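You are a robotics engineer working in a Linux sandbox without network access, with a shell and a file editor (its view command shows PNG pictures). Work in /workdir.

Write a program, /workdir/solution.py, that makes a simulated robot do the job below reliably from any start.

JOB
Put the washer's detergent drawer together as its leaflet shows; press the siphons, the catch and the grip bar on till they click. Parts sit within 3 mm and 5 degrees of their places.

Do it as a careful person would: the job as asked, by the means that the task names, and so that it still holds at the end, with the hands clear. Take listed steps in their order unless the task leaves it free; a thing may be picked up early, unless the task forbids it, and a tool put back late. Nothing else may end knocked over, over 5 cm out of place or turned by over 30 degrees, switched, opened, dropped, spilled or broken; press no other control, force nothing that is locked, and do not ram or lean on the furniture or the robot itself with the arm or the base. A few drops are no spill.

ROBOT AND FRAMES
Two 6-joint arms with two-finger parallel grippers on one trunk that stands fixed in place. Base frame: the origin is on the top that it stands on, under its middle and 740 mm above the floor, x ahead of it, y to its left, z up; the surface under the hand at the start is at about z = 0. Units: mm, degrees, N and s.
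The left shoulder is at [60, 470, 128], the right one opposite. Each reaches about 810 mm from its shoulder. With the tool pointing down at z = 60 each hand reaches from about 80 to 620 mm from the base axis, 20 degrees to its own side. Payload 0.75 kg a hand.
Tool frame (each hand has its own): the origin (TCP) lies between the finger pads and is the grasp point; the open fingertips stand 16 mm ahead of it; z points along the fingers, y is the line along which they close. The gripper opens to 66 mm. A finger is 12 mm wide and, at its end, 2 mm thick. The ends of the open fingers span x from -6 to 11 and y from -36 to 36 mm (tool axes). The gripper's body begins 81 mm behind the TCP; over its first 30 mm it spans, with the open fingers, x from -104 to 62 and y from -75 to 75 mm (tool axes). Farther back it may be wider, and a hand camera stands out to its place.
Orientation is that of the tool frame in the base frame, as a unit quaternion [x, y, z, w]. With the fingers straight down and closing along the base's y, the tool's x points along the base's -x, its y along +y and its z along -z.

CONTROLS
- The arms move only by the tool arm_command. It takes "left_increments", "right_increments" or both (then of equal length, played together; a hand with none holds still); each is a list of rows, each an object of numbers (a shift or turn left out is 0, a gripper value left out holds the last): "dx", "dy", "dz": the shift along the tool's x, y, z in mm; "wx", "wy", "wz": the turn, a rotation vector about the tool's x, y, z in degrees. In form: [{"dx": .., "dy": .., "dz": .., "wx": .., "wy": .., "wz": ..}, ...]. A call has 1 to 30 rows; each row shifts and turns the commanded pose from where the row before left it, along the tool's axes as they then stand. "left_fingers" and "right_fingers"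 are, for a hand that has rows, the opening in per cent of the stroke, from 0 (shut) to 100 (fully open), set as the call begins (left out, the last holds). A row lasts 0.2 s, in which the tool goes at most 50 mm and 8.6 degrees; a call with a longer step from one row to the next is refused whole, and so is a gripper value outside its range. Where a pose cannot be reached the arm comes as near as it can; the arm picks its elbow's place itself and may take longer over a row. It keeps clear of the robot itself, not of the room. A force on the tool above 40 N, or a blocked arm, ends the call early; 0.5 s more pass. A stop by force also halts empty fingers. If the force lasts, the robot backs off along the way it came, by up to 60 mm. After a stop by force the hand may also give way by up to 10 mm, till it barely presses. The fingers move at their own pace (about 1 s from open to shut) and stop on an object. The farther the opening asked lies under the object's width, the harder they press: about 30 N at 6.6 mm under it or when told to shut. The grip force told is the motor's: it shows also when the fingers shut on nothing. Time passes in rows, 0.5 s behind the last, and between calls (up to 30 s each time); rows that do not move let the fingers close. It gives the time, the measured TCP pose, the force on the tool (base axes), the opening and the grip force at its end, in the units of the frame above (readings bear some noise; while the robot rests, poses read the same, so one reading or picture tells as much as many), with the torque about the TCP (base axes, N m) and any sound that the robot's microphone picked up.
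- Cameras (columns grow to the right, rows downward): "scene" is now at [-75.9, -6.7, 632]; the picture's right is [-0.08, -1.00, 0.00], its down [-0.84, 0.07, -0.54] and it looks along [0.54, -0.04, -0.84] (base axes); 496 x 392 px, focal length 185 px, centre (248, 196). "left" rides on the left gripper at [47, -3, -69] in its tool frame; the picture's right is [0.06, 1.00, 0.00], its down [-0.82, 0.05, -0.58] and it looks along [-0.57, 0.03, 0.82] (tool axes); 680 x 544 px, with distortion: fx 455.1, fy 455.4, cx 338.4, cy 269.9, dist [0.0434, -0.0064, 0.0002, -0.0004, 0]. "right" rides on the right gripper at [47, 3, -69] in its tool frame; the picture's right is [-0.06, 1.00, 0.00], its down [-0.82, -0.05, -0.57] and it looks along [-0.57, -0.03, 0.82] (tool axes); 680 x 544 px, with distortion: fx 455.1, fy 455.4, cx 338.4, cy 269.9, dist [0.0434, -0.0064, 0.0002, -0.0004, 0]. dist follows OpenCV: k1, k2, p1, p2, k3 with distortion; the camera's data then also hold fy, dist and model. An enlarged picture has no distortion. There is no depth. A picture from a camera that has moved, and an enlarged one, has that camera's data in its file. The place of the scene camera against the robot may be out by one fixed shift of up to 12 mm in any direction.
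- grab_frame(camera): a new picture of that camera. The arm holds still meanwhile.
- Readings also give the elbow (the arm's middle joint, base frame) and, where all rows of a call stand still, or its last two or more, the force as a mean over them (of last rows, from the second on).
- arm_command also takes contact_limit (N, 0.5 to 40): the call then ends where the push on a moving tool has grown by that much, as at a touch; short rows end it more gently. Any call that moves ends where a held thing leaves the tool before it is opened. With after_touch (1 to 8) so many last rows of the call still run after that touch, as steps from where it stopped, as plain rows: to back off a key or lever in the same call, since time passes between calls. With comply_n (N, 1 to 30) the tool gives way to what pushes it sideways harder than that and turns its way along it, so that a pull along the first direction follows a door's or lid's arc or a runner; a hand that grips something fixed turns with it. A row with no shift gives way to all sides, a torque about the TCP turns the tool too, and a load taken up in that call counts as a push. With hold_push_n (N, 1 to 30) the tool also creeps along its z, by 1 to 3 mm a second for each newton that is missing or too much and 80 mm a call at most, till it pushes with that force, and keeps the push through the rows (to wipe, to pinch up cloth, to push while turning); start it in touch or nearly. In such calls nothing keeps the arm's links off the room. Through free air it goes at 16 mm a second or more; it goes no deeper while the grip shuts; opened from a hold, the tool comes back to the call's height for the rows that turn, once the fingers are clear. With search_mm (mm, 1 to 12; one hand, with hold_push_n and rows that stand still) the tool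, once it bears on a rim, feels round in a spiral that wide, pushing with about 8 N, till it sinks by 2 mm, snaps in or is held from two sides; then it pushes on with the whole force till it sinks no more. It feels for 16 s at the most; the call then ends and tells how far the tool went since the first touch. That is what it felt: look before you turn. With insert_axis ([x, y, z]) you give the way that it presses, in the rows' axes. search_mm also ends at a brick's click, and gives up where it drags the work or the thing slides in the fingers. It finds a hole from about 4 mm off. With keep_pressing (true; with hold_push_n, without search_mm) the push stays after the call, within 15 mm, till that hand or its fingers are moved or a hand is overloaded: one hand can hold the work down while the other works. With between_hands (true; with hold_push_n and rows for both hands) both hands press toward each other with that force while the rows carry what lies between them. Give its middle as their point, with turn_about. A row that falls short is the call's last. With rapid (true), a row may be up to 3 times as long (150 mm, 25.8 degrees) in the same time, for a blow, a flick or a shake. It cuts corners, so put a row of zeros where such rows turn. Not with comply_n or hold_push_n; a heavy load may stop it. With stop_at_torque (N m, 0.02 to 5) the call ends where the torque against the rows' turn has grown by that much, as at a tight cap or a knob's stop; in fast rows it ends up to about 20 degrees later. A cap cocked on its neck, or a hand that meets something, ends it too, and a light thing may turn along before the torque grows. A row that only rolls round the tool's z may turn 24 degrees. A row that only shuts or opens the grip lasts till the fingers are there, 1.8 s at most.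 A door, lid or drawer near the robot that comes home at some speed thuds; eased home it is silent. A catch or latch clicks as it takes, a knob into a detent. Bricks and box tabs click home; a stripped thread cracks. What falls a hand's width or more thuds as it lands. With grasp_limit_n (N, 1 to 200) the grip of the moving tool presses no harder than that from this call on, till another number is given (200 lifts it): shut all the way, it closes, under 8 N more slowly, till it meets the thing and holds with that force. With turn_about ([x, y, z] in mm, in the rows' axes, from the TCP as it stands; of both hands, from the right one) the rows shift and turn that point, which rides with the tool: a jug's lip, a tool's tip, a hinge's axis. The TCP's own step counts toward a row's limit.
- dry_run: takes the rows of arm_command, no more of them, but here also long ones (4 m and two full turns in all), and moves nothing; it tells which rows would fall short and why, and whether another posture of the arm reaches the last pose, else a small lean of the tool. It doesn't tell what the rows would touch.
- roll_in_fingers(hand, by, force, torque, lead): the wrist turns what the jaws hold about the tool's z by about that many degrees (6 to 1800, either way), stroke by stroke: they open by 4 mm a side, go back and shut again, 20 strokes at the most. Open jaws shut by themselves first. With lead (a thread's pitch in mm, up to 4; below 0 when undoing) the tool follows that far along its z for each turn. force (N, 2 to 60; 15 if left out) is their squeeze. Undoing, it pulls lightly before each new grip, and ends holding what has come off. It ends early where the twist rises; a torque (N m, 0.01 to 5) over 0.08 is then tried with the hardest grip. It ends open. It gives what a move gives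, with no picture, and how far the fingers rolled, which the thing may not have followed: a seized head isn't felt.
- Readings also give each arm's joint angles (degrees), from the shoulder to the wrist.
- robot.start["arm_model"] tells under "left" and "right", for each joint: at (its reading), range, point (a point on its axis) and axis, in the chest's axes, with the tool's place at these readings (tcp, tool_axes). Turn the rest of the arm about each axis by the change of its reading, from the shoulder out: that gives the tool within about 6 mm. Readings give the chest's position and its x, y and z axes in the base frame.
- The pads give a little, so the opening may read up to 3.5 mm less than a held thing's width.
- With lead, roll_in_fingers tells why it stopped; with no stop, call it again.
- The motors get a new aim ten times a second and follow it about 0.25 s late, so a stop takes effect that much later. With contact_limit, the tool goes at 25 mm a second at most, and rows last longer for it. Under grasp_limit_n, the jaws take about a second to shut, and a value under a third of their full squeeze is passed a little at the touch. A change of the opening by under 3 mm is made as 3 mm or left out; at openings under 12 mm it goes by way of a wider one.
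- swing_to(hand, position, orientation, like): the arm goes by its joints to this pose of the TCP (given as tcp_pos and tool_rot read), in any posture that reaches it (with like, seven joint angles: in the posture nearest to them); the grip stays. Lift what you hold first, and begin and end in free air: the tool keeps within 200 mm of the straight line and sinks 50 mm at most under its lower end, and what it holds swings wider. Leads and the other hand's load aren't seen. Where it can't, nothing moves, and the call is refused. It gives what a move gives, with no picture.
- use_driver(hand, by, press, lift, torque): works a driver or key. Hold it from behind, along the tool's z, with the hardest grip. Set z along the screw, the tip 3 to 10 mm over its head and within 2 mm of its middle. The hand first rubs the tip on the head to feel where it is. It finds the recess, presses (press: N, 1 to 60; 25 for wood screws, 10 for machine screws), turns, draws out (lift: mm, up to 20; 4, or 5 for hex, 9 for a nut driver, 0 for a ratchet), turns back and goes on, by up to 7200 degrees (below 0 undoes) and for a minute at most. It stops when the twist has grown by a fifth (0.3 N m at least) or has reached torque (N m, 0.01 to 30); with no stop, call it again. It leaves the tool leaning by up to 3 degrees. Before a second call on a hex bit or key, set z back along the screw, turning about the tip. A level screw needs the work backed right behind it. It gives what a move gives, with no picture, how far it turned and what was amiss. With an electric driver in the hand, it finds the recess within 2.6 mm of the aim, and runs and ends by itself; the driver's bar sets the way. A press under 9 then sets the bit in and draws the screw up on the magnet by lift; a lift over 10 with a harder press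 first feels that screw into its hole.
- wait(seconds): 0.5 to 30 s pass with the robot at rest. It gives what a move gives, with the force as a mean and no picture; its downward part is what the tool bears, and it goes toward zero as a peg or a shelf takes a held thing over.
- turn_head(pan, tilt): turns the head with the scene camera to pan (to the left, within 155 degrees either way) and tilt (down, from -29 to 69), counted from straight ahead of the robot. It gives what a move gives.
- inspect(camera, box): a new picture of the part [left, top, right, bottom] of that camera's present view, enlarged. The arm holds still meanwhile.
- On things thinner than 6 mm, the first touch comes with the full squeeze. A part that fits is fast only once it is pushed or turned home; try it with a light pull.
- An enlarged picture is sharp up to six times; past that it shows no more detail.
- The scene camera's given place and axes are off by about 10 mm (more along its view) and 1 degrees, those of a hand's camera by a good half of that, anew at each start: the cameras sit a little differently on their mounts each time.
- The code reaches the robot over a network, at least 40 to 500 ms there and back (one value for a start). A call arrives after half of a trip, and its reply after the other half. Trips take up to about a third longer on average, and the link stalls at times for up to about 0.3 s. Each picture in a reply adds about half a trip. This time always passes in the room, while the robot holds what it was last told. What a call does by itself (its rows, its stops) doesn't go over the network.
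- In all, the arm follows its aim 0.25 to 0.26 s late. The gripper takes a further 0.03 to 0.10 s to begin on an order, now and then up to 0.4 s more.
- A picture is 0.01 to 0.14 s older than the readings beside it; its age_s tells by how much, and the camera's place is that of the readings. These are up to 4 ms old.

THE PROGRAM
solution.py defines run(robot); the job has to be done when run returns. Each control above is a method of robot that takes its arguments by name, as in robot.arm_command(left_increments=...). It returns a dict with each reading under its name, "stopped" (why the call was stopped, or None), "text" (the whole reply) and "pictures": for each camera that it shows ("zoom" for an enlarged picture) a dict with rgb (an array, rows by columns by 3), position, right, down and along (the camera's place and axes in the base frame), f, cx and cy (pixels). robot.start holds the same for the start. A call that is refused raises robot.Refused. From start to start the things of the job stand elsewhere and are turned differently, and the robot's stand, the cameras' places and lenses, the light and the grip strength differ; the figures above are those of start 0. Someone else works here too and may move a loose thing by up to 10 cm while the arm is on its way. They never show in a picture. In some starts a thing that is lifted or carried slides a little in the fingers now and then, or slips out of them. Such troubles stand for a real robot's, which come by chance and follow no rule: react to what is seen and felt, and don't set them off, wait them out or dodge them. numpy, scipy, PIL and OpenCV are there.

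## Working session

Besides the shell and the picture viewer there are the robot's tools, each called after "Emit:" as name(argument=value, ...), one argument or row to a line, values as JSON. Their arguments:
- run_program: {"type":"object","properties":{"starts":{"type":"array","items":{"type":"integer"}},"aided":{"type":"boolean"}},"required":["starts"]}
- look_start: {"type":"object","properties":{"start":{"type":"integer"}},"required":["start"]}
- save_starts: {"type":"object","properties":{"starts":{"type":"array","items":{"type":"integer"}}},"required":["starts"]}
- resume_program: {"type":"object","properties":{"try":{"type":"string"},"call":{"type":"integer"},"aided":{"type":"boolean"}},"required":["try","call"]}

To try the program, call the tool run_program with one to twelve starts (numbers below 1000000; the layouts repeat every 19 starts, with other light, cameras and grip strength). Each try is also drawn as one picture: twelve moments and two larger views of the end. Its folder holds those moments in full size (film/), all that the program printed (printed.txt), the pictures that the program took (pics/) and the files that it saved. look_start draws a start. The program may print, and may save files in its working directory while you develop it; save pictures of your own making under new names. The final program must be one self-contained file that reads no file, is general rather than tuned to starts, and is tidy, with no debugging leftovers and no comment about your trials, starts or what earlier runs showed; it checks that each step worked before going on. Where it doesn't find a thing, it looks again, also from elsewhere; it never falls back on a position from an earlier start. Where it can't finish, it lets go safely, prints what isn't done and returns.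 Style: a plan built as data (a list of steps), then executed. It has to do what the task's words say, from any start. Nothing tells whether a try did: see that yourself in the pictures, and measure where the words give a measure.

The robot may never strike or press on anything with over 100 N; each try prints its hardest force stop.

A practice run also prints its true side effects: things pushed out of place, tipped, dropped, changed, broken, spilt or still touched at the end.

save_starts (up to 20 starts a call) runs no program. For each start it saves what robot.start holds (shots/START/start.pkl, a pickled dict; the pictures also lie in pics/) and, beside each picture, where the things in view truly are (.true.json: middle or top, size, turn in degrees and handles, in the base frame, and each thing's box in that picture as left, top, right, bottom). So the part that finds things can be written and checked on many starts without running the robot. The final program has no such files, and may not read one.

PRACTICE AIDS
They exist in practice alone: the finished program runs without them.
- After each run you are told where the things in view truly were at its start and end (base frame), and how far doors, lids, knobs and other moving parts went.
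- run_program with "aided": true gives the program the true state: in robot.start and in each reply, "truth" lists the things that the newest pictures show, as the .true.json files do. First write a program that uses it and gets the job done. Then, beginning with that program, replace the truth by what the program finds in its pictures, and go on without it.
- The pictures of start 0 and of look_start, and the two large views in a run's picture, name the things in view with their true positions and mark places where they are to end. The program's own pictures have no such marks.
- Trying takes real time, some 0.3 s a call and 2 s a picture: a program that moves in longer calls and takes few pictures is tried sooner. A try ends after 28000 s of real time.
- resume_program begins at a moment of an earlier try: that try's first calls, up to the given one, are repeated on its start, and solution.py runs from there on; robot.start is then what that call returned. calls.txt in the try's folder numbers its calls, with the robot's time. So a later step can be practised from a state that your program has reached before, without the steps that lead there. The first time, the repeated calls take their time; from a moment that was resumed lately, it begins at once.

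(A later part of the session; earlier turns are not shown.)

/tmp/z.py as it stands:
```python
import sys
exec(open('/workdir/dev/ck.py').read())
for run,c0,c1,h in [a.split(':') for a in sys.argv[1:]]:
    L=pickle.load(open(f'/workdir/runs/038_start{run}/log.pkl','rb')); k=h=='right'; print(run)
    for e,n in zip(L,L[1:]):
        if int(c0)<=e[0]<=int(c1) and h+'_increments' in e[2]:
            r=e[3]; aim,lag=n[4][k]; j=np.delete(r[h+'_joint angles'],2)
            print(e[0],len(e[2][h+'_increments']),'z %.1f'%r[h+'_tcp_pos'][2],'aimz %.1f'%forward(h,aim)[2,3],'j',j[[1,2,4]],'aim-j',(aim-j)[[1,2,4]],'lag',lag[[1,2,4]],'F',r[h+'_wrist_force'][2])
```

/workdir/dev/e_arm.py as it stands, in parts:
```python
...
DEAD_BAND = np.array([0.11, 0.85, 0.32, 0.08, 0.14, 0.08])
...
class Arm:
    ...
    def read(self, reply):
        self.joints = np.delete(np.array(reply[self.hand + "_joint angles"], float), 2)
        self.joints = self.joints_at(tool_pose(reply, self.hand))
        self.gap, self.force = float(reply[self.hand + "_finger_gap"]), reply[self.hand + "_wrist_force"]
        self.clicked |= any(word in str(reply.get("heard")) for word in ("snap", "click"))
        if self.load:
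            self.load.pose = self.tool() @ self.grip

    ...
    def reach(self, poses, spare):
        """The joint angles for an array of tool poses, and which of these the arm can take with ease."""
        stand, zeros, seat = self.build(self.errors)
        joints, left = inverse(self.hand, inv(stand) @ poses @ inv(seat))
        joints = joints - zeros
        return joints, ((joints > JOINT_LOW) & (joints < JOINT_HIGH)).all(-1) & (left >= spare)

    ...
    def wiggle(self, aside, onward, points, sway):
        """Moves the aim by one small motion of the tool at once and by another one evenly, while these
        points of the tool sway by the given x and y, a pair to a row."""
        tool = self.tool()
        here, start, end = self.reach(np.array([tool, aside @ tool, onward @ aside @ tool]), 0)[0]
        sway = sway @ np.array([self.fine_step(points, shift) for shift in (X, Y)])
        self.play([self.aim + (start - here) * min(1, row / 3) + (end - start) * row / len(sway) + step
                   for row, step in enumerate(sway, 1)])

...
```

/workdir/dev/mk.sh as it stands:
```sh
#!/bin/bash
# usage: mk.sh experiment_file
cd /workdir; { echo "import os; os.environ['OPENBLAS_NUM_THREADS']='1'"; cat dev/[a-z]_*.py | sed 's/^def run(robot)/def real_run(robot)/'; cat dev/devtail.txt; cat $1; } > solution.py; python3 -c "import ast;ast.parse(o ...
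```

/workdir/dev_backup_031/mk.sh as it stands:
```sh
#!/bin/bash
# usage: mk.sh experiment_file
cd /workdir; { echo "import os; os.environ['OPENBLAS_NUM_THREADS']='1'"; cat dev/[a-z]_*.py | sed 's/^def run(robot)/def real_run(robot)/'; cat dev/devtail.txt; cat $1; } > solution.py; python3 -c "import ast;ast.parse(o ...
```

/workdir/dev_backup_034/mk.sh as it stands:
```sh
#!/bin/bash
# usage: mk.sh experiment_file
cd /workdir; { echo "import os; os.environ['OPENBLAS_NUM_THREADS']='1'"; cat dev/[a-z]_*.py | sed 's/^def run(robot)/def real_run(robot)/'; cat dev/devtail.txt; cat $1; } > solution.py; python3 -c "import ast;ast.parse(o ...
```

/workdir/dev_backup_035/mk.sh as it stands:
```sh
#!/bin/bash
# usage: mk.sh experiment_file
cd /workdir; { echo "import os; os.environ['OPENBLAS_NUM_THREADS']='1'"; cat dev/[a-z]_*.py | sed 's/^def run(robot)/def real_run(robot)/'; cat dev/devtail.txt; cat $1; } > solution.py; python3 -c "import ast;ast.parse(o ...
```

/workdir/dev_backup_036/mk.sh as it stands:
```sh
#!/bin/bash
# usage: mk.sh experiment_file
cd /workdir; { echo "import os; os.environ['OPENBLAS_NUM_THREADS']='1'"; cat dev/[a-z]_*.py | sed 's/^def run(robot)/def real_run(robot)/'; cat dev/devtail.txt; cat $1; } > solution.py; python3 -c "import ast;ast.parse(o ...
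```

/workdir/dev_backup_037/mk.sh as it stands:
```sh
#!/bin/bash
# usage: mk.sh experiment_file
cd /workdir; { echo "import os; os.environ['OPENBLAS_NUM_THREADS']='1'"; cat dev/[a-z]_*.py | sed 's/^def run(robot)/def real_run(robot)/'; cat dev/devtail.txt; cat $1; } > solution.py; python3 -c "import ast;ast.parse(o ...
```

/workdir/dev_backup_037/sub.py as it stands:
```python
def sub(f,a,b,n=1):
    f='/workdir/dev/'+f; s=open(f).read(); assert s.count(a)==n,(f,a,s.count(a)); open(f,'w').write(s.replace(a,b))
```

```bash
cd /workdir && python3 /tmp/z.py 92:440:490:left | cut -c1-200; cat dev/ck.py; ls /tmp/plan.py
```

```text
92
441 6 z 182.1 aimz 216.9 j [41.3 42.1 72.8] aim-j [-3.22  0.1  -0.25] lag [-1.48 -0.07 -0.19] F 2.3
442 17 z 158.5 aimz 183.4 j [27.3 66.2 75. ] aim-j [-2.96  0.26 -0.26] lag [-1.61 -0.1  -0.24] F -0.6
443 17 z 144.3 aimz 161.6 j [12.2 90.2 76.5] aim-j [-2.57  0.24  0.12] lag [-1.62 -0.12 -0.19] F 0.1
445 15 z 129.6 aimz 140.7 j [ -8.  119.4  55.5] aim-j [-2.09  0.35 -0.38] lag [-1.48 -0.11 -0.21] F 0.4
448 7 z 143.1 aimz 149.1 j [ 7.  98.4 64.8] aim-j [-0.4  -0.51  0.08] lag [-1.38 -0.19 -0.13] F -2.7
450 6 z 143.5 aimz 149.1 j [ 7.1 98.3 64.9] aim-j [-0.5  -0.41 -0.02] lag [-1.38 -0.19 -0.13] F -1.9
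451 6 z 106.6 aimz 108.3 j [ 10.1 101.6  58.4] aim-j [-0.29  0.08 -0.  ] lag [-1.29 -0.21 -0.09] F 3.1
452 5 z 83.8 aimz 86.1 j [ 12.4 103.1  54.7] aim-j [-0.34 -0.01  0.14] lag [-1.24 -0.25 -0.02] F 4.9
453 8 z 82.9 aimz 86.1 j [ 12.4 103.3  54.5] aim-j [-0.34 -0.21  0.34] lag [-1.24 -0.25 -0.02] F 6.7
454 9 z 124.3 aimz 146.8 j [ 9.6 98.6 62.4] aim-j [-2.49 -0.69  0.23] lag [-1.32 -0.34  0.03] F -5.8
455 11 z 233.2 aimz 242.0 j [16.2 69.3 79.3] aim-j [-0.7  -0.53  0.01] lag [-1.35 -0.31 -0.02] F -5.9
456 7 z 165.8 aimz 170.2 j [23.9 69.3 79.1] aim-j [-0.44 -0.09 -0.06] lag [-1.3  -0.31  0.  ] F 2.2
457 4 z 153.1 aimz 157.2 j [24.1 71.5 77. ] aim-j [-0.46 -0.09 -0.12] lag [-1.28 -0.33 -0.01] F 2.7
462 3 z 145.9 aimz 168.3 j [24.3 72.6 76.1] aim-j [-2.81  0.24 -0.54] lag [-1.45 -0.25 -0.15] F -1.9
463 5 z 137.5 aimz 160.8 j [24.2 74.3 73.9] aim-j [-2.65 -0.09  0.03] lag [-1.54 -0.3  -0.06] F 0.2
466 28 z 137.1 aimz 157.3 j [24.  74.7 73.5] aim-j [-2.39  0.09 -0.24] lag [-1.54 -0.3  -0.06] F -1.5
469 28 z 137.1 aimz 156.2 j [23.8 75.  73. ] aim-j [-2.08 -0.15  0.1 ] lag [-1.54 -0.3  -0.06] F -1.8
472 28 z 138.2 aimz 154.9 j [23.7 75.  73.2] aim-j [-1.78 -0.28  0.05] lag [-1.54 -0.3  -0.06] F 0.0
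475 28 z 139.9 aimz 153.7 j [23.6 74.8 73.4] aim-j [-1.43 -0.26 -0.13] lag [-1.54 -0.3  -0.06] F -0.3
478 6 z 151.0 aimz 177.7 j [23.5 72.7 75.9] aim-j [-2.84 -0.28 -0.26] lag [-1.54 -0.3  -0.06] F -5.3
481 3 z 148.6 aimz 162.8 j [23.5 73.3 75.1] aim-j [-1.66 -0.02 -0.07] lag [-1.53 -0.35  0.01] F 1.3
482 6 z 143.5 aimz 148.1 j [23.5 74.3 74. ] aim-j [-0.68  0.2  -0.38] lag [-1.45 -0.33 -0.01] F 2.7
485 28 z 139.3 aimz 144.6 j [23.7 74.8 73.4] aim-j [-0.67  0.03 -0.22] lag [-1.45 -0.33 -0.01] F -0.6
488 28 z 135.5 aimz 141.1 j [23.9 75.2 72.8] aim-j [-0.66 -0.03 -0.17] lag [-1.45 -0.33 -0.01] F 2.7
# offline: load a checkpoint
src="import os\n"+''.join(open(f).read() for f in sorted(__import__('glob').glob('/workdir/dev/[a-z]_*.py')))+open('/workdir/dev/devtail.txt').read()
exec(compile(src,'all','exec'))
exec(open('/workdir/dev/off.py').read().replace("for f in sorted(glob.glob('/workdir/dev/[a-z]_*.py')): exec(compile(open(f).read(),f,'exec'))",""))
DEV['robot']=None
def note(*a,**k): print(a[0],' '.join('%s=%s' % (x, fmt(y)) for x, y in k.items()))
def offview(b,arm,path):
    pic=loadpic(path); j=arm.joints_at(camera_pose(pic)@inv(arm.told_mount))
    arm.joints=inverse(arm.hand,camera_pose(pic)@inv(arm.told_mount))[0]; 
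    return pic,arm.joints
def callpic(run,call):
    n=[int(l.split()[0]) for l in open(f'/workdir/runs/{run}/calls.txt') if 'inspect' in l]
    return sorted(glob.glob(f'/workdir/runs/{run}/pics/*_zoom.png'),key=lambda f:int(f.split('/')[-1].split('_')[0]))[n.index(call)]
def callview(b,run,call,fix=True):
    """sets both arms to where they were at that call, returns (arm, view)"""
    L=pickle.load(open(f'/workdir/runs/{run}/log.pkl','rb'))
    e=[x for x in L if x[0]==call][0]; arm=b.arms[e[2]['camera']=='right']
    r=[x for x in L if x[0]<call and 'left_tcp_pos' in x[3]][-1][3]
    for a in b.arms: a.read(r)
    pic=loadpic(callpic(run,call)); j=arm.joints_at(camera_pose(pic)@inv(arm.told_mount))
    return arm,(b.fix(arm,pic,j) if fix else b.view(arm,j,pic))
/tmp/plan.py
```

```bash
cd /workdir && cp -r dev dev_backup_038b && python3 - <<'EOF'
exec(open('dev/sub.py').read())
sub('e_arm.py' if __import__('os').path.exists('e_arm.py') else 'dev/e_arm.py', '''        points of the tool sway by the given x and y, a pair to a row."""
        tool = self.tool()
        here, start, end = self.reach(np.array([tool, aside @ tool, onward @ aside @ tool]), 0)[0]
''', '''        points of the tool sway by the given x and y, a pair to a row. The shoulder's slack is taken up
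        first, since the swaying would make it creep upward."""
        tool = self.tool()
        here, start, end = self.reach(np.array([tool, aside @ tool, onward @ aside @ tool]), 0)[0]
        here[1] -= max(0, (self.joints + self.lag + 0.7 * DEAD_BAND - self.aim)[1])
''')
EOF
cat dev/sub.py; grep -n "def wiggle" -A12 dev/e_arm.py
```

```text
def sub(f,a,b,n=1):
    f='/workdir/dev/'+f; s=open(f).read(); assert s.count(a)==n,(f,a,s.count(a)); open(f,'w').write(s.replace(a,b))
219:    def wiggle(self, aside, onward, points, sway):
220-        """Moves the aim by one small motion of the tool at once and by another one evenly, while these
221-        points of the tool sway by the given x and y, a pair to a row."""
222-        tool = self.tool()
223-        here, start, end = self.reach(np.array([tool, aside @ tool, onward @ aside @ tool]), 0)[0]
224-        sway = sway @ np.array([self.fine_step(points, shift) for shift in (X, Y)])
225-        self.play([self.aim + (start - here) * min(1, row / 3) + (end - start) * row / len(sway) + step
226-                   for row, step in enumerate(sway, 1)])
227-
228-    def press(self, point):
229-        """Aims ever farther past a point of the tool, so that the soft joints press it straight down,
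230-        till there is a click; then lets up."""
231-        start, last = self.aim, 0Traceback (most recent call last):
  File "<stdin>", line 2, in <module>
  File "<string>", line 2, in sub
FileNotFoundError: [Errno 2] No such file or directory: '/workdir/dev/dev/e_arm.py'
```

```bash
cd /workdir && cat /tmp/plan.py; cat dev/rep2.py; cat dev/rep2s.py; cat dev/rep2d.py
```

```text
import os; os.environ['OPENBLAS_NUM_THREADS']='1'
exec(open('/workdir/dev/off.py').read()); cv2.setNumThreads(1)
class R: pass
SE={'long divider':(None,(5,0,4),48),'liquid flap':(None,(-29.7,45,4),48),'short divider':(None,(-29.7,-45,4),48),'softener cup':(None,(34.8,68,4),48),'bleach cup':(None,(34.8,-12,4),48),
'softener siphon':('softener cup',(0,0,8.2),30),'bleach siphon':('bleach cup',(0,0,8.2),30),'release catch':(None,(35,-85,36),12),'front panel':(None,(0,144.5,0),52),'grip bar':('front panel',(0,0,66),8)}
def posed(p,t,W):
    c=np.array(t['centre'])-W; yaw,tilt=t['yaw'],t['tilt']; n=p.name
    return c,yaw,tilt
for s in eval(sys.argv[1]):
    r=R(); r.start=pickle.load(open(f'/workdir/shots/{s}/start.pkl','rb')); b=Bench(r); T=truth(s); c=T['detergent drawer board']['centre']; W=np.array([c[0]+10,c[1]-10,0])
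    for a in b.arms: a.stand=frame(-W); a.joints=a.home
    b.set_stand(-W); rng=np.random.default_rng(s+int(sys.argv[2]))
    for n,p in b.parts.items():
        if n in RACKS: x,y=RACKS[n]; p.pose=frame([x,y,9],rot_z(90 if y else 0)); continue
        if n not in T: T[n]=truth(0)[n]
        t=T[n]; c=np.array(t['centre'])-W
        if 'siphon' in n: up,yaw=leaning(110 if t['tilt']>100 else 80),rng.uniform(0,360)
        elif 'catch' in n: up,yaw=(-UP if t['tilt']>150 else X),rng.uniform(0,360)
        elif 'panel' in n and t['tilt']>50: up,yaw=(p.ups[1],-90) if t['tilt']<95 else (p.ups[2],167)
        else: up,yaw=UP,t['yaw']+90
        p.pose=resting(p.shape,up,yaw,c); q=apply(p.pose,p.shape.skin(5)); p.pose=shifted(p.pose,UP*max(0,(ground_height(q)-q[:,2]).max())*0.8)
        if 'panel' in n and t['tilt']>50: print(p.pose[:3,2])
    out=[]
    for n,(h,seat,entry) in SE.items():
        p=b.parts[n]; S=(b.parts[h] if h else b.body).pose@frame(seat); t0=time.time(); o=''
        for k in range(4):
            try: take,leave=choose_grasp(b,p,S,entry+RISE); final=leave.final
            except Setback as e: o+=' FAIL'; break
            o+=' %s%d:%d/%d(%.0f,%.0f)'%(take.arm.hand[0],take.width,angle_between(take.tool[:3,2],-UP),angle_between(leave.tool[:3,2],-UP),take.tightness,leave.tightness); p.pose=leave.pose
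            if final: break
        p.pose=S; out.append(n[:2]+n.split()[-1][:2]+o+(' %.0fs'%(time.time()-t0) if time.time()-t0>2 else ''))
    print(s,' | '.join(out),flush=True)
# replay with per-view scores. usage: python3 dev/rep2.py parts runs out
exec(open('/workdir/dev/replay.py').read())
def hook(F,row):
    b=F.bench; vs=[F.views[F.arm],F.views[F.arm.mate]]; p=F.part.pose
    ts=[F.part,b.body]+b.fitted
    r=fit(list(itertools.product(vs,ts)),{F.part:(p,doubt(1e-4,1e-4))},b.things,(2.5,)); F.part.pose=p
    row['parts']=[r.score(v,F.part) for v in vs]; row['bodies']=[r.score(v,b.body) for v in vs]; row['n']=[r.counts.get((v,F.part),0) for v in vs]
    row['total']=r.score(); row['arm']=twist_between(vs[0].told,vs[0].pose,F.part.middle)[:3]
def _one(c):
    try: return (c[0],)+replay(*c,hook)+(c[1],)
    except Exception: print(c,traceback.format_exc()); return c[0],'',[],c[1]
import multiprocessing as mp
cs=[c for r in sys.argv[2].split(',') for c in cases(sys.argv[1],r)]
with mp.Pool(2) as p: R=p.map(_one,cs,1)
pickle.dump(R,open(sys.argv[3],'wb')); report([r[:3] for r in R])
import pickle,numpy as np,sys
np.set_printoptions(precision=2,suppress=True,linewidth=200)
R=pickle.load(open(sys.argv[1],'rb'))
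for n in dict.fromkeys(r[1] for r in R):
    rs=[(r[0],x) for r in R if r[1]==n for x in r[2] if x['held']]
    if not rs: continue
    a=np.array([x['parts']+x['bodies']+[x['total']] for _,x in rs])
    print('%-16s n=%d'%(n,len(a)),'mean',a.mean(0),'p2',np.percentile(a,2,axis=0),'arm',np.percentile([np.linalg.norm(x['arm']) for _,x in rs],[50,90,100]))
    if len(sys.argv)>2: print('      ',' '.join('%s/%d:%.2f,%.2f(%d)'%(r[-2:],x['call'],*x['parts'],x['n'][1]) for r,x in sorted(rs,key=lambda e:e[1]['parts'][1])[:8]))
# differences between two replays
import pickle,numpy as np,sys
np.set_printoptions(precision=1,suppress=True,linewidth=200)
A,B=(pickle.load(open(f,'rb')) for f in sys.argv[1:3]); A={r[3]:r for r in A}
for b in B:
    a=A.get(b[3])
    if a is None: continue
    d=[np.abs(x['miss']-y['miss']).max() for x,y in zip(a[2],b[2])]
    if d and max(d)>float(sys.argv[3]):
        print(b[0],b[1])
        for x,y,e in zip(a[2],b[2],d):
            if e>float(sys.argv[3])/2: print('  ',x['call'],'held' if x['held'] else 'free',*('h%.0f %s p%.2f %.2f b%.2f %.2f T%.2f %s |'%(z['height'],z['miss'][:,:2].mean(0),*z['parts'],*z['bodies'],z['total'],z['arm']) for z in (x,y)))
```

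```bash
cd /workdir && python3 - <<'EOF'
exec(open('dev/sub.py').read())
sub('e_arm.py', '''        points of the tool sway by the given x and y, a pair to a row."""
        tool = self.tool()
        here, start, end = self.reach(np.array([tool, aside @ tool, onward @ aside @ tool]), 0)[0]
''', '''        points of the tool sway by the given x and y, a pair to a row. The shoulder's slack is taken up
        first, since the swaying would make it creep upward."""
        tool = self.tool()
        here, start, end = self.reach(np.array([tool, aside @ tool, onward @ aside @ tool]), 0)[0]
        here[1] -= max(0, (self.joints + self.lag + 0.7 * DEAD_BAND - self.aim)[1])
''')
EOF
timeout 550 python3 /tmp/plan.py "range(0,19)" 0 2>&1 | cut -c1-260
```

```text
0 lodi l3:30/30(0,0) | lifl l3:10/10(0,0) | shdi l3:40/40(0,0) | socu r3:40/40(0,0) | blcu r3:30/30(0,0) | sosi r16:30/50(0,1) | blsi r16:50/30(0,0) | reca r32:10/10(0,0) r32:50/40(1,0) 5s | frpa l14:10/10(0,0) | grba l16:10/10(0,0)
1 lodi l3:30/30(0,0) | lifl l3:10/10(0,0) | shdi l3:40/40(0,0) | socu r3:49/50(0,0) | blcu r3:30/30(0,0) | sosi r16:32/50(0,1) | blsi r16:54/50(1,2) | reca r32:40/50(0,1) | frpa l14:0/0(0,0) | grba l16:11/20(0,0)
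2 lodi l3:30/30(0,0) | lifl l3:10/10(0,0) | shdi l3:40/40(0,0) | socu r3:40/40(0,0) | blcu r3:30/30(0,0) | sosi r16:40/40(0,0) | blsi r16:50/30(0,0) | reca r32:30/60(0,0) r32:10/10(0,0) 3s | frpa l14:10/10(0,0) | grba l16:10/10(0,0)
3 lodi r3:20/20(0,0) | lifl l3:30/30(0,0) | shdi l3:60/60(0,0) | socu r3:30/30(0,0) | blcu r3:10/10(0,0) | sosi r16:10/20(1,0) r16:40/40(0,0) | blsi r16:51/30(0,0) | reca l32:57/40(2,0) r32:0/0(0,0) 3s | frpa l14:10/10(0,0) | grba l16:10/10(0,0)
4 lodi l3:30/30(0,0) | lifl l3:10/10(0,0) | shdi l3:40/40(0,0) | socu r3:41/50(0,0) | blcu r3:30/30(0,0) | sosi r16:30/50(2,0) | blsi r16:20/20(0,0) r16:50/30(0,0) | reca r23:30/60(0,0) r32:50/40(1,0) 3s | frpa l14:0/0(0,0) | grba l16:10/10(0,0)
5 lodi l3:30/30(0,0) | lifl l3:10/10(0,0) | shdi l3:40/40(0,0) | socu r3:50/50(0,0) | blcu r3:18/30(0,0) | sosi r16:40/40(0,0) | blsi r16:51/30(0,0) | reca r32:50/40(1,0) | frpa l14:10/10(0,0) | grba l16:10/10(0,0)
6 lodi l3:30/30(0,0) | lifl l3:10/10(0,0) | shdi l3:40/40(0,0) | socu r3:50/50(0,0) | blcu r3:30/30(0,0) | sosi r16:30/50(0,1) | blsi r16:41/40(0,0) | reca r24:0/0(1,0) r32:50/40(1,0) 4s | frpa l14:0/0(0,0) | grba l16:10/10(0,0)
7 lodi l3:20/20(0,0) | lifl l3:0/0(0,0) | shdi l3:40/40(0,0) | socu r3:30/30(0,0) | blcu r3:20/20(0,0) | sosi r16:48/50(0,1) | blsi r16:40/40(0,0) | reca r32:50/40(1,0) | frpa l14:0/0(0,0) | grba l16:10/10(0,0)
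8 lodi l3:20/20(0,0) | lifl l3:0/0(0,0) | shdi l3:40/40(0,0) | socu r3:30/30(0,0) | blcu r3:20/20(0,0) | sosi r16:41/40(0,0) | blsi r17:23/12(0,0) r16:50/30(0,0) | reca r32:50/40(1,0) | frpa l14:0/0(0,0) | grba l16:10/10(0,0)
9 lodi l3:30/30(0,0) | lifl l3:10/10(0,0) | shdi l3:40/40(0,0) | socu r3:50/50(0,0) | blcu r3:30/30(0,0) | sosi r16:40/40(0,0) | blsi r16:51/30(0,0) | reca r32:10/10(0,0) r32:50/40(1,0) 4s | frpa l14:10/10(0,0) | grba l16:10/10(0,0)
10 lodi l3:30/30(0,0) | lifl l3:10/10(0,0) | shdi l3:40/40(0,0) | socu r3:45/50(0,0) | blcu r3:30/30(0,0) | sosi r16:40/40(0,0) | blsi r16:55/40(0,2) | reca l24:0/0(2,0) r32:50/40(1,0) 3s | frpa l14:10/10(0,0) | grba l16:10/10(0,0)
11 lodi l3:30/30(0,0) | lifl l3:10/10(0,0) | shdi l3:40/40(0,0) | socu r3:50/50(0,0) | blcu r3:30/30(0,0) | sosi r16:40/40(0,0) | blsi r16:0/0(0,0) r16:50/30(0,0) | reca r32:40/50(0,1) | frpa l14:10/10(0,0) | grba l16:10/10(0,0)
12 lodi l3:30/30(0,0) | lifl l3:10/10(0,0) | shdi l3:40/40(0,0) | socu r3:28/40(0,0) | blcu r3:30/30(0,0) | sosi r16:40/40(0,0) | blsi r16:51/30(0,0) | reca r24:0/0(1,0) r32:50/40(1,0) 4s | frpa l14:10/10(0,0) | grba l16:10/10(0,0)
13 lodi l3:30/30(0,0) | lifl l3:10/10(0,0) | shdi l3:40/40(0,0) | socu r3:30/30(0,0) | blcu r3:30/30(0,0) | sosi r16:41/40(1,0) | blsi r16:51/30(0,0) | reca l32:10/10(0,0) r32:50/40(1,0) 3s | frpa l14:10/10(0,0) | grba l16:10/10(0,0)
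14 lodi l3:30/30(0,0) | lifl l3:10/10(0,0) | shdi l3:40/40(0,0) | socu r3:45/50(0,0) | blcu r3:30/30(0,0) | sosi r16:40/40(0,0) | blsi r16:43/50(0,2) | reca r32:10/10(0,0) r32:50/40(1,0) 4s | frpa l14:10/10(0,0) | grba l16:10/10(0,0)
[ 0.22  0.96 -0.19]
15 lodi l3:30/30(0,0) | lifl l3:10/10(0,0) | shdi l3:40/40(0,0) | socu r3:30/30(0,0) | blcu r3:30/30(0,0) | sosi r16:40/40(0,0) | blsi r16:44/50(1,2) | reca r32:40/50(3,0) | frpa l6:38/61(3,3) l14:10/10(0,0) 3s | grba l16:10/10(0,0)
16 lodi r3:20/20(0,0) | lifl l3:30/30(0,0) | shdi l3:60/60(0,0) | socu r3:30/30(0,0) | blcu r3:10/10(0,0) | sosi r16:40/50(3,0) | blsi r16:40/50(0,2) | reca r32:10/10(0,0) r32:50/40(1,0) 4s | frpa l14:10/10(0,0) | grba l16:10/10(0,0)
17 lodi l3:30/30(0,0) | lifl l3:10/10(0,0) | shdi l3:40/40(0,0) | socu r3:40/40(0,0) | blcu r3:30/30(0,0) | sosi r16:40/40(0,0) | blsi r16:40/40(0,0) | reca r32:40/50(0,1) | frpa l14:10/10(0,0) | grba l16:10/10(0,0)
[1. 0. 0.]
18 lodi l3:30/30(0,0) | lifl l3:10/10(0,0) | shdi l3:40/40(0,0) | socu r3:23/30(0,0) | blcu r3:30/30(0,0) | sosi r16:40/40(0,0) | blsi r16:40/50(2,1) | reca r32:50/40(1,0) | frpa l9:0/0(0,0) l9:45/45(2,2) l14:10/10(0,0) 9s | grba l16:10/10(0,0)
```

```bash
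cd /workdir && python3 -c "
import pickle
R=pickle.load(open('/tmp/C.pkl','rb')); print(sorted({r[0] for r in R}), len(R))"; ls -la /tmp/*.pkl | head -30
```

```text
['036_start57', '036_start58', '036_start59', '036_start60', '036_start61', '036_start62', '036_start63', '036_start64', '036_start65', '036_start66', '036_start67', '036_start68'] 122
-rw-r--r-- 1 agent agent    422016 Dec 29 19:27 /tmp/A.pkl
-rw-r--r-- 1 agent agent    422018 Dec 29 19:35 /tmp/B.pkl
-rw-r--r-- 1 agent agent    422022 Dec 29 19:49 /tmp/C.pkl
-rw-r--r-- 1 agent agent    219076 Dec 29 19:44 /tmp/C1.pkl
-rw-r--r-- 1 agent agent    203035 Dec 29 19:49 /tmp/C2.pkl
-rw-r--r-- 1 agent agent    133231 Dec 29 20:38 /tmp/E0.pkl
-rw-r--r-- 1 agent agent    133231 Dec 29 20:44 /tmp/E1.pkl
-rw-r--r-- 1 agent agent    133231 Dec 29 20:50 /tmp/E2.pkl
-rw-r--r-- 1 agent agent   2347215 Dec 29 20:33 /tmp/L36.pkl
-rw-r--r-- 1 agent agent   2312746 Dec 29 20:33 /tmp/L38.pkl
-rw-r--r-- 1 agent agent    240775 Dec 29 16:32 /tmp/R0.pkl
-rw-r--r-- 1 agent agent     57847 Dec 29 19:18 /tmp/R3.pkl
-rw-r--r-- 1 agent agent  23615411 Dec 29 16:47 /tmp/R5.pkl
-rw-r--r-- 1 agent agent    240769 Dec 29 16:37 /tmp/R_host.pkl
-rw-r--r-- 1 agent agent    240769 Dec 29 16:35 /tmp/R_joint.pkl
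-rw-r--r-- 1 agent agent  21452219 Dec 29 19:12 /tmp/bar.pkl
-rw-r--r-- 1 agent agent      7586 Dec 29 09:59 /tmp/body.pkl
-rw-r--r-- 1 agent agent 369186018 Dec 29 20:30 /tmp/face.pkl
-rw-r--r-- 1 agent agent    391909 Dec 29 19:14 /tmp/hue.pkl
-rw-r--r-- 1 agent agent  38915038 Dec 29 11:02 /tmp/imsa.pkl
-rw-r--r-- 1 agent agent  46698041 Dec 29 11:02 /tmp/imsb.pkl
-rw-r--r-- 1 agent agent    336981 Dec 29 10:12 /tmp/loc.pkl
-rw-r--r-- 1 agent agent    219539 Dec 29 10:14 /tmp/locA.pkl
-rw-r--r-- 1 agent agent    181494 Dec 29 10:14 /tmp/locB.pkl
```

```bash
cd /workdir && dev/mk.sh dev/full.txt && wc solution.py
```

```text
  2474  15867 126994 solution.py
```

```bash
cd /workdir && timeout 570 python3 dev/rep2.py '*' '036_start5?,036_start6[0-2]' /tmp/D1.pkl 2>&1 | tail -15; python3 dev/rep2d.py /tmp/C.pkl /tmp/D1.pkl 1.5 | cut -c1-220
```

```text
long divider     held n=24 mean [ 0.51 -0.26] rms [1.56 0.54] max [3.54 0.98] | check mean [ 0.25  0.16 -0.1   0.03 -0.4  -0.01] rms [0.42 0.28 0.11 0.05 0.41 0.05] bad 0
liquid flap      held n=18 mean [-0.55  0.15] rms [1.24 0.48] max [3.64 1.23] | check mean [ 0.71 -0.47  0.04 -0.37  0.08 -0.15] rms [0.96 0.56 0.07 0.49 0.14 0.26] bad 0
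short divider    held n=18 mean [-0.31  0.01] rms [0.69 0.48] max [1.61 1.  ] | check mean [ 0.65 -0.13 -0.08  0.03 -0.11 -0.12] rms [0.78 0.44 0.16 0.32 0.14 0.37] bad 0
softener cup     held n=10 mean [-0.03 -0.19] rms [0.89 0.66] max [1.8  1.01] | check mean [ 0.21  0.45 -0.02  0.04  0.19 -0.01] rms [0.81 0.59 0.04 0.09 0.24 0.13] bad 0
bleach cup       held n=16 mean [-0.34 -0.26] rms [0.76 0.55] max [1.04 0.83] | check mean [ 0.69  0.37 -0.06  0.07  0.14  0.02] rms [0.82 0.66 0.1  0.1  0.19 0.1 ] bad 0
softener siphon  held n=6 mean [0.27 0.06] rms [0.38 0.39] max [0.6  0.82] | check mean [ 0.09 -0.01 -0.09  0.   -0.3  -0.  ] rms [0.1  0.08 0.09 0.13 0.37 0.  ] bad 0
bleach siphon    held n=5 mean [0.15 0.31] rms [0.31 0.42] max [0.39 0.68] | check mean [ 0.   -0.01 -0.02 -0.17  0.04  0.  ] rms [0.06 0.03 0.03 0.23 0.11 0.  ] bad 0
release catch    held n=8 mean [0.27 0.05] rms [0.47 0.27] max [1.01 0.55] | check mean [-0.05  0.12  0.7   0.07 -0.16  0.08] rms [0.07 0.12 0.71 0.14 0.18 0.42] bad 0
front panel      held n=15 mean [ 0.07 -0.01] rms [0.42 0.32] max [0.67 0.47] | check mean [-0.19  0.01  0.13  0.04  0.07  0.15] rms [0.4  0.23 0.16 0.08 0.08 0.18] bad 0
grip bar         held n=4 mean [-0.01  0.19] rms [0.38 0.26] max [0.59 0.38] | check mean [ 0.17  0.16 -0.2  -0.62  0.22  0.  ] rms [0.24 0.3  0.28 0.74 0.27 0.36] bad 0
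036_start60 short divider
   153 held h59 [-3.8  0.7] p0.69 0.85 b0.62 0.77 T0.78 [-1.9 -1.5 -0. ] | h58 [-3.2 -0.6] p0.77 0.90 b0.62 0.77 T0.79 [-0.5 -0.7 -1.1] |
   157 held h55 [0.2 1.6] p0.75 0.86 b0.65 0.73 T0.78 [-1.8 -1.5  0.3] | h54 [0.8 0.4] p0.82 0.89 b0.69 0.74 T0.80 [-0.4 -0.6 -0.8] |
   160 held h49 [-1.1  1.7] p0.78 0.84 b0.63 0.76 T0.79 [-1.9 -1.4  0.2] | h48 [-0.6  0.7] p0.80 0.89 b0.66 0.75 T0.80 [-0.5 -0.6 -1. ] |
   163 held h48 [-0.5 -0.3] p0.73 0.85 b0.64 0.73 T0.77 [-1.8 -1.4  0.3] | h47 [-0.1 -1.2] p0.81 0.89 b0.67 0.73 T0.80 [-0.4 -0.7 -0.9] |
   166 held h50 [-0.7  2.2] p0.75 0.87 b0.62 0.72 T0.77 [-1.8 -1.4  0.4] | h50 [-0.3  1.3] p0.80 0.89 b0.64 0.72 T0.79 [-0.4 -0.6 -0.8] |
   169 held h45 [-0.4  0.6] p0.73 0.87 b0.63 0.74 T0.78 [-2.  -1.4  0.3] | h45 [ 0.1 -0.3] p0.80 0.89 b0.66 0.75 T0.79 [-0.5 -0.7 -1. ] |
   172 held h45 [-1.5  1.7] p0.74 0.86 b0.62 0.78 T0.79 [-1.9 -1.2  0.3] | h44 [-1.   0.7] p0.75 0.88 b0.67 0.78 T0.80 [-0.4 -0.4 -0.9] |
   175 held h43 [-1.4  1. ] p0.71 0.85 b0.64 0.74 T0.77 [-2.  -1.4  0.3] | h42 [-1.1  0.2] p0.74 0.85 b0.66 0.73 T0.78 [-0.4 -0.6 -1. ] |
   178 held h37 [-0.2  0.1] p0.72 0.81 b0.64 0.75 T0.77 [-1.9 -1.4  0.6] | h37 [-0.  -0.6] p0.74 0.83 b0.67 0.73 T0.78 [-0.3 -0.7 -0.7] |
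   181 held h10 [0.5 0.1] p0.56 0.72 b0.65 0.69 T0.73 [-1.5 -0.5  0.6] | h9 [-0.5 -0.3] p0.62 0.81 b0.75 0.64 T0.76 [-1.8 -0.3 -0.4] |
036_start62 liquid flap
   116 held h51 [0.3 0.9] p0.32 0.70 b0.75 0.77 T0.76 [-0.1 -0.1 -0.2] | h53 [-0.6  3.3] p0.69 0.61 b0.74 0.77 T0.78 [-0.1 -0.2 -0.2] |
   131 held h35 [ 0.8 -0.9] p0.33 0.74 b0.72 0.75 T0.75 [-0.3 -0.1 -0.1] | h36 [ 0.4 -0.1] p0.37 0.70 b0.72 0.76 T0.76 [-0.2 -0.1 -0. ] |
```

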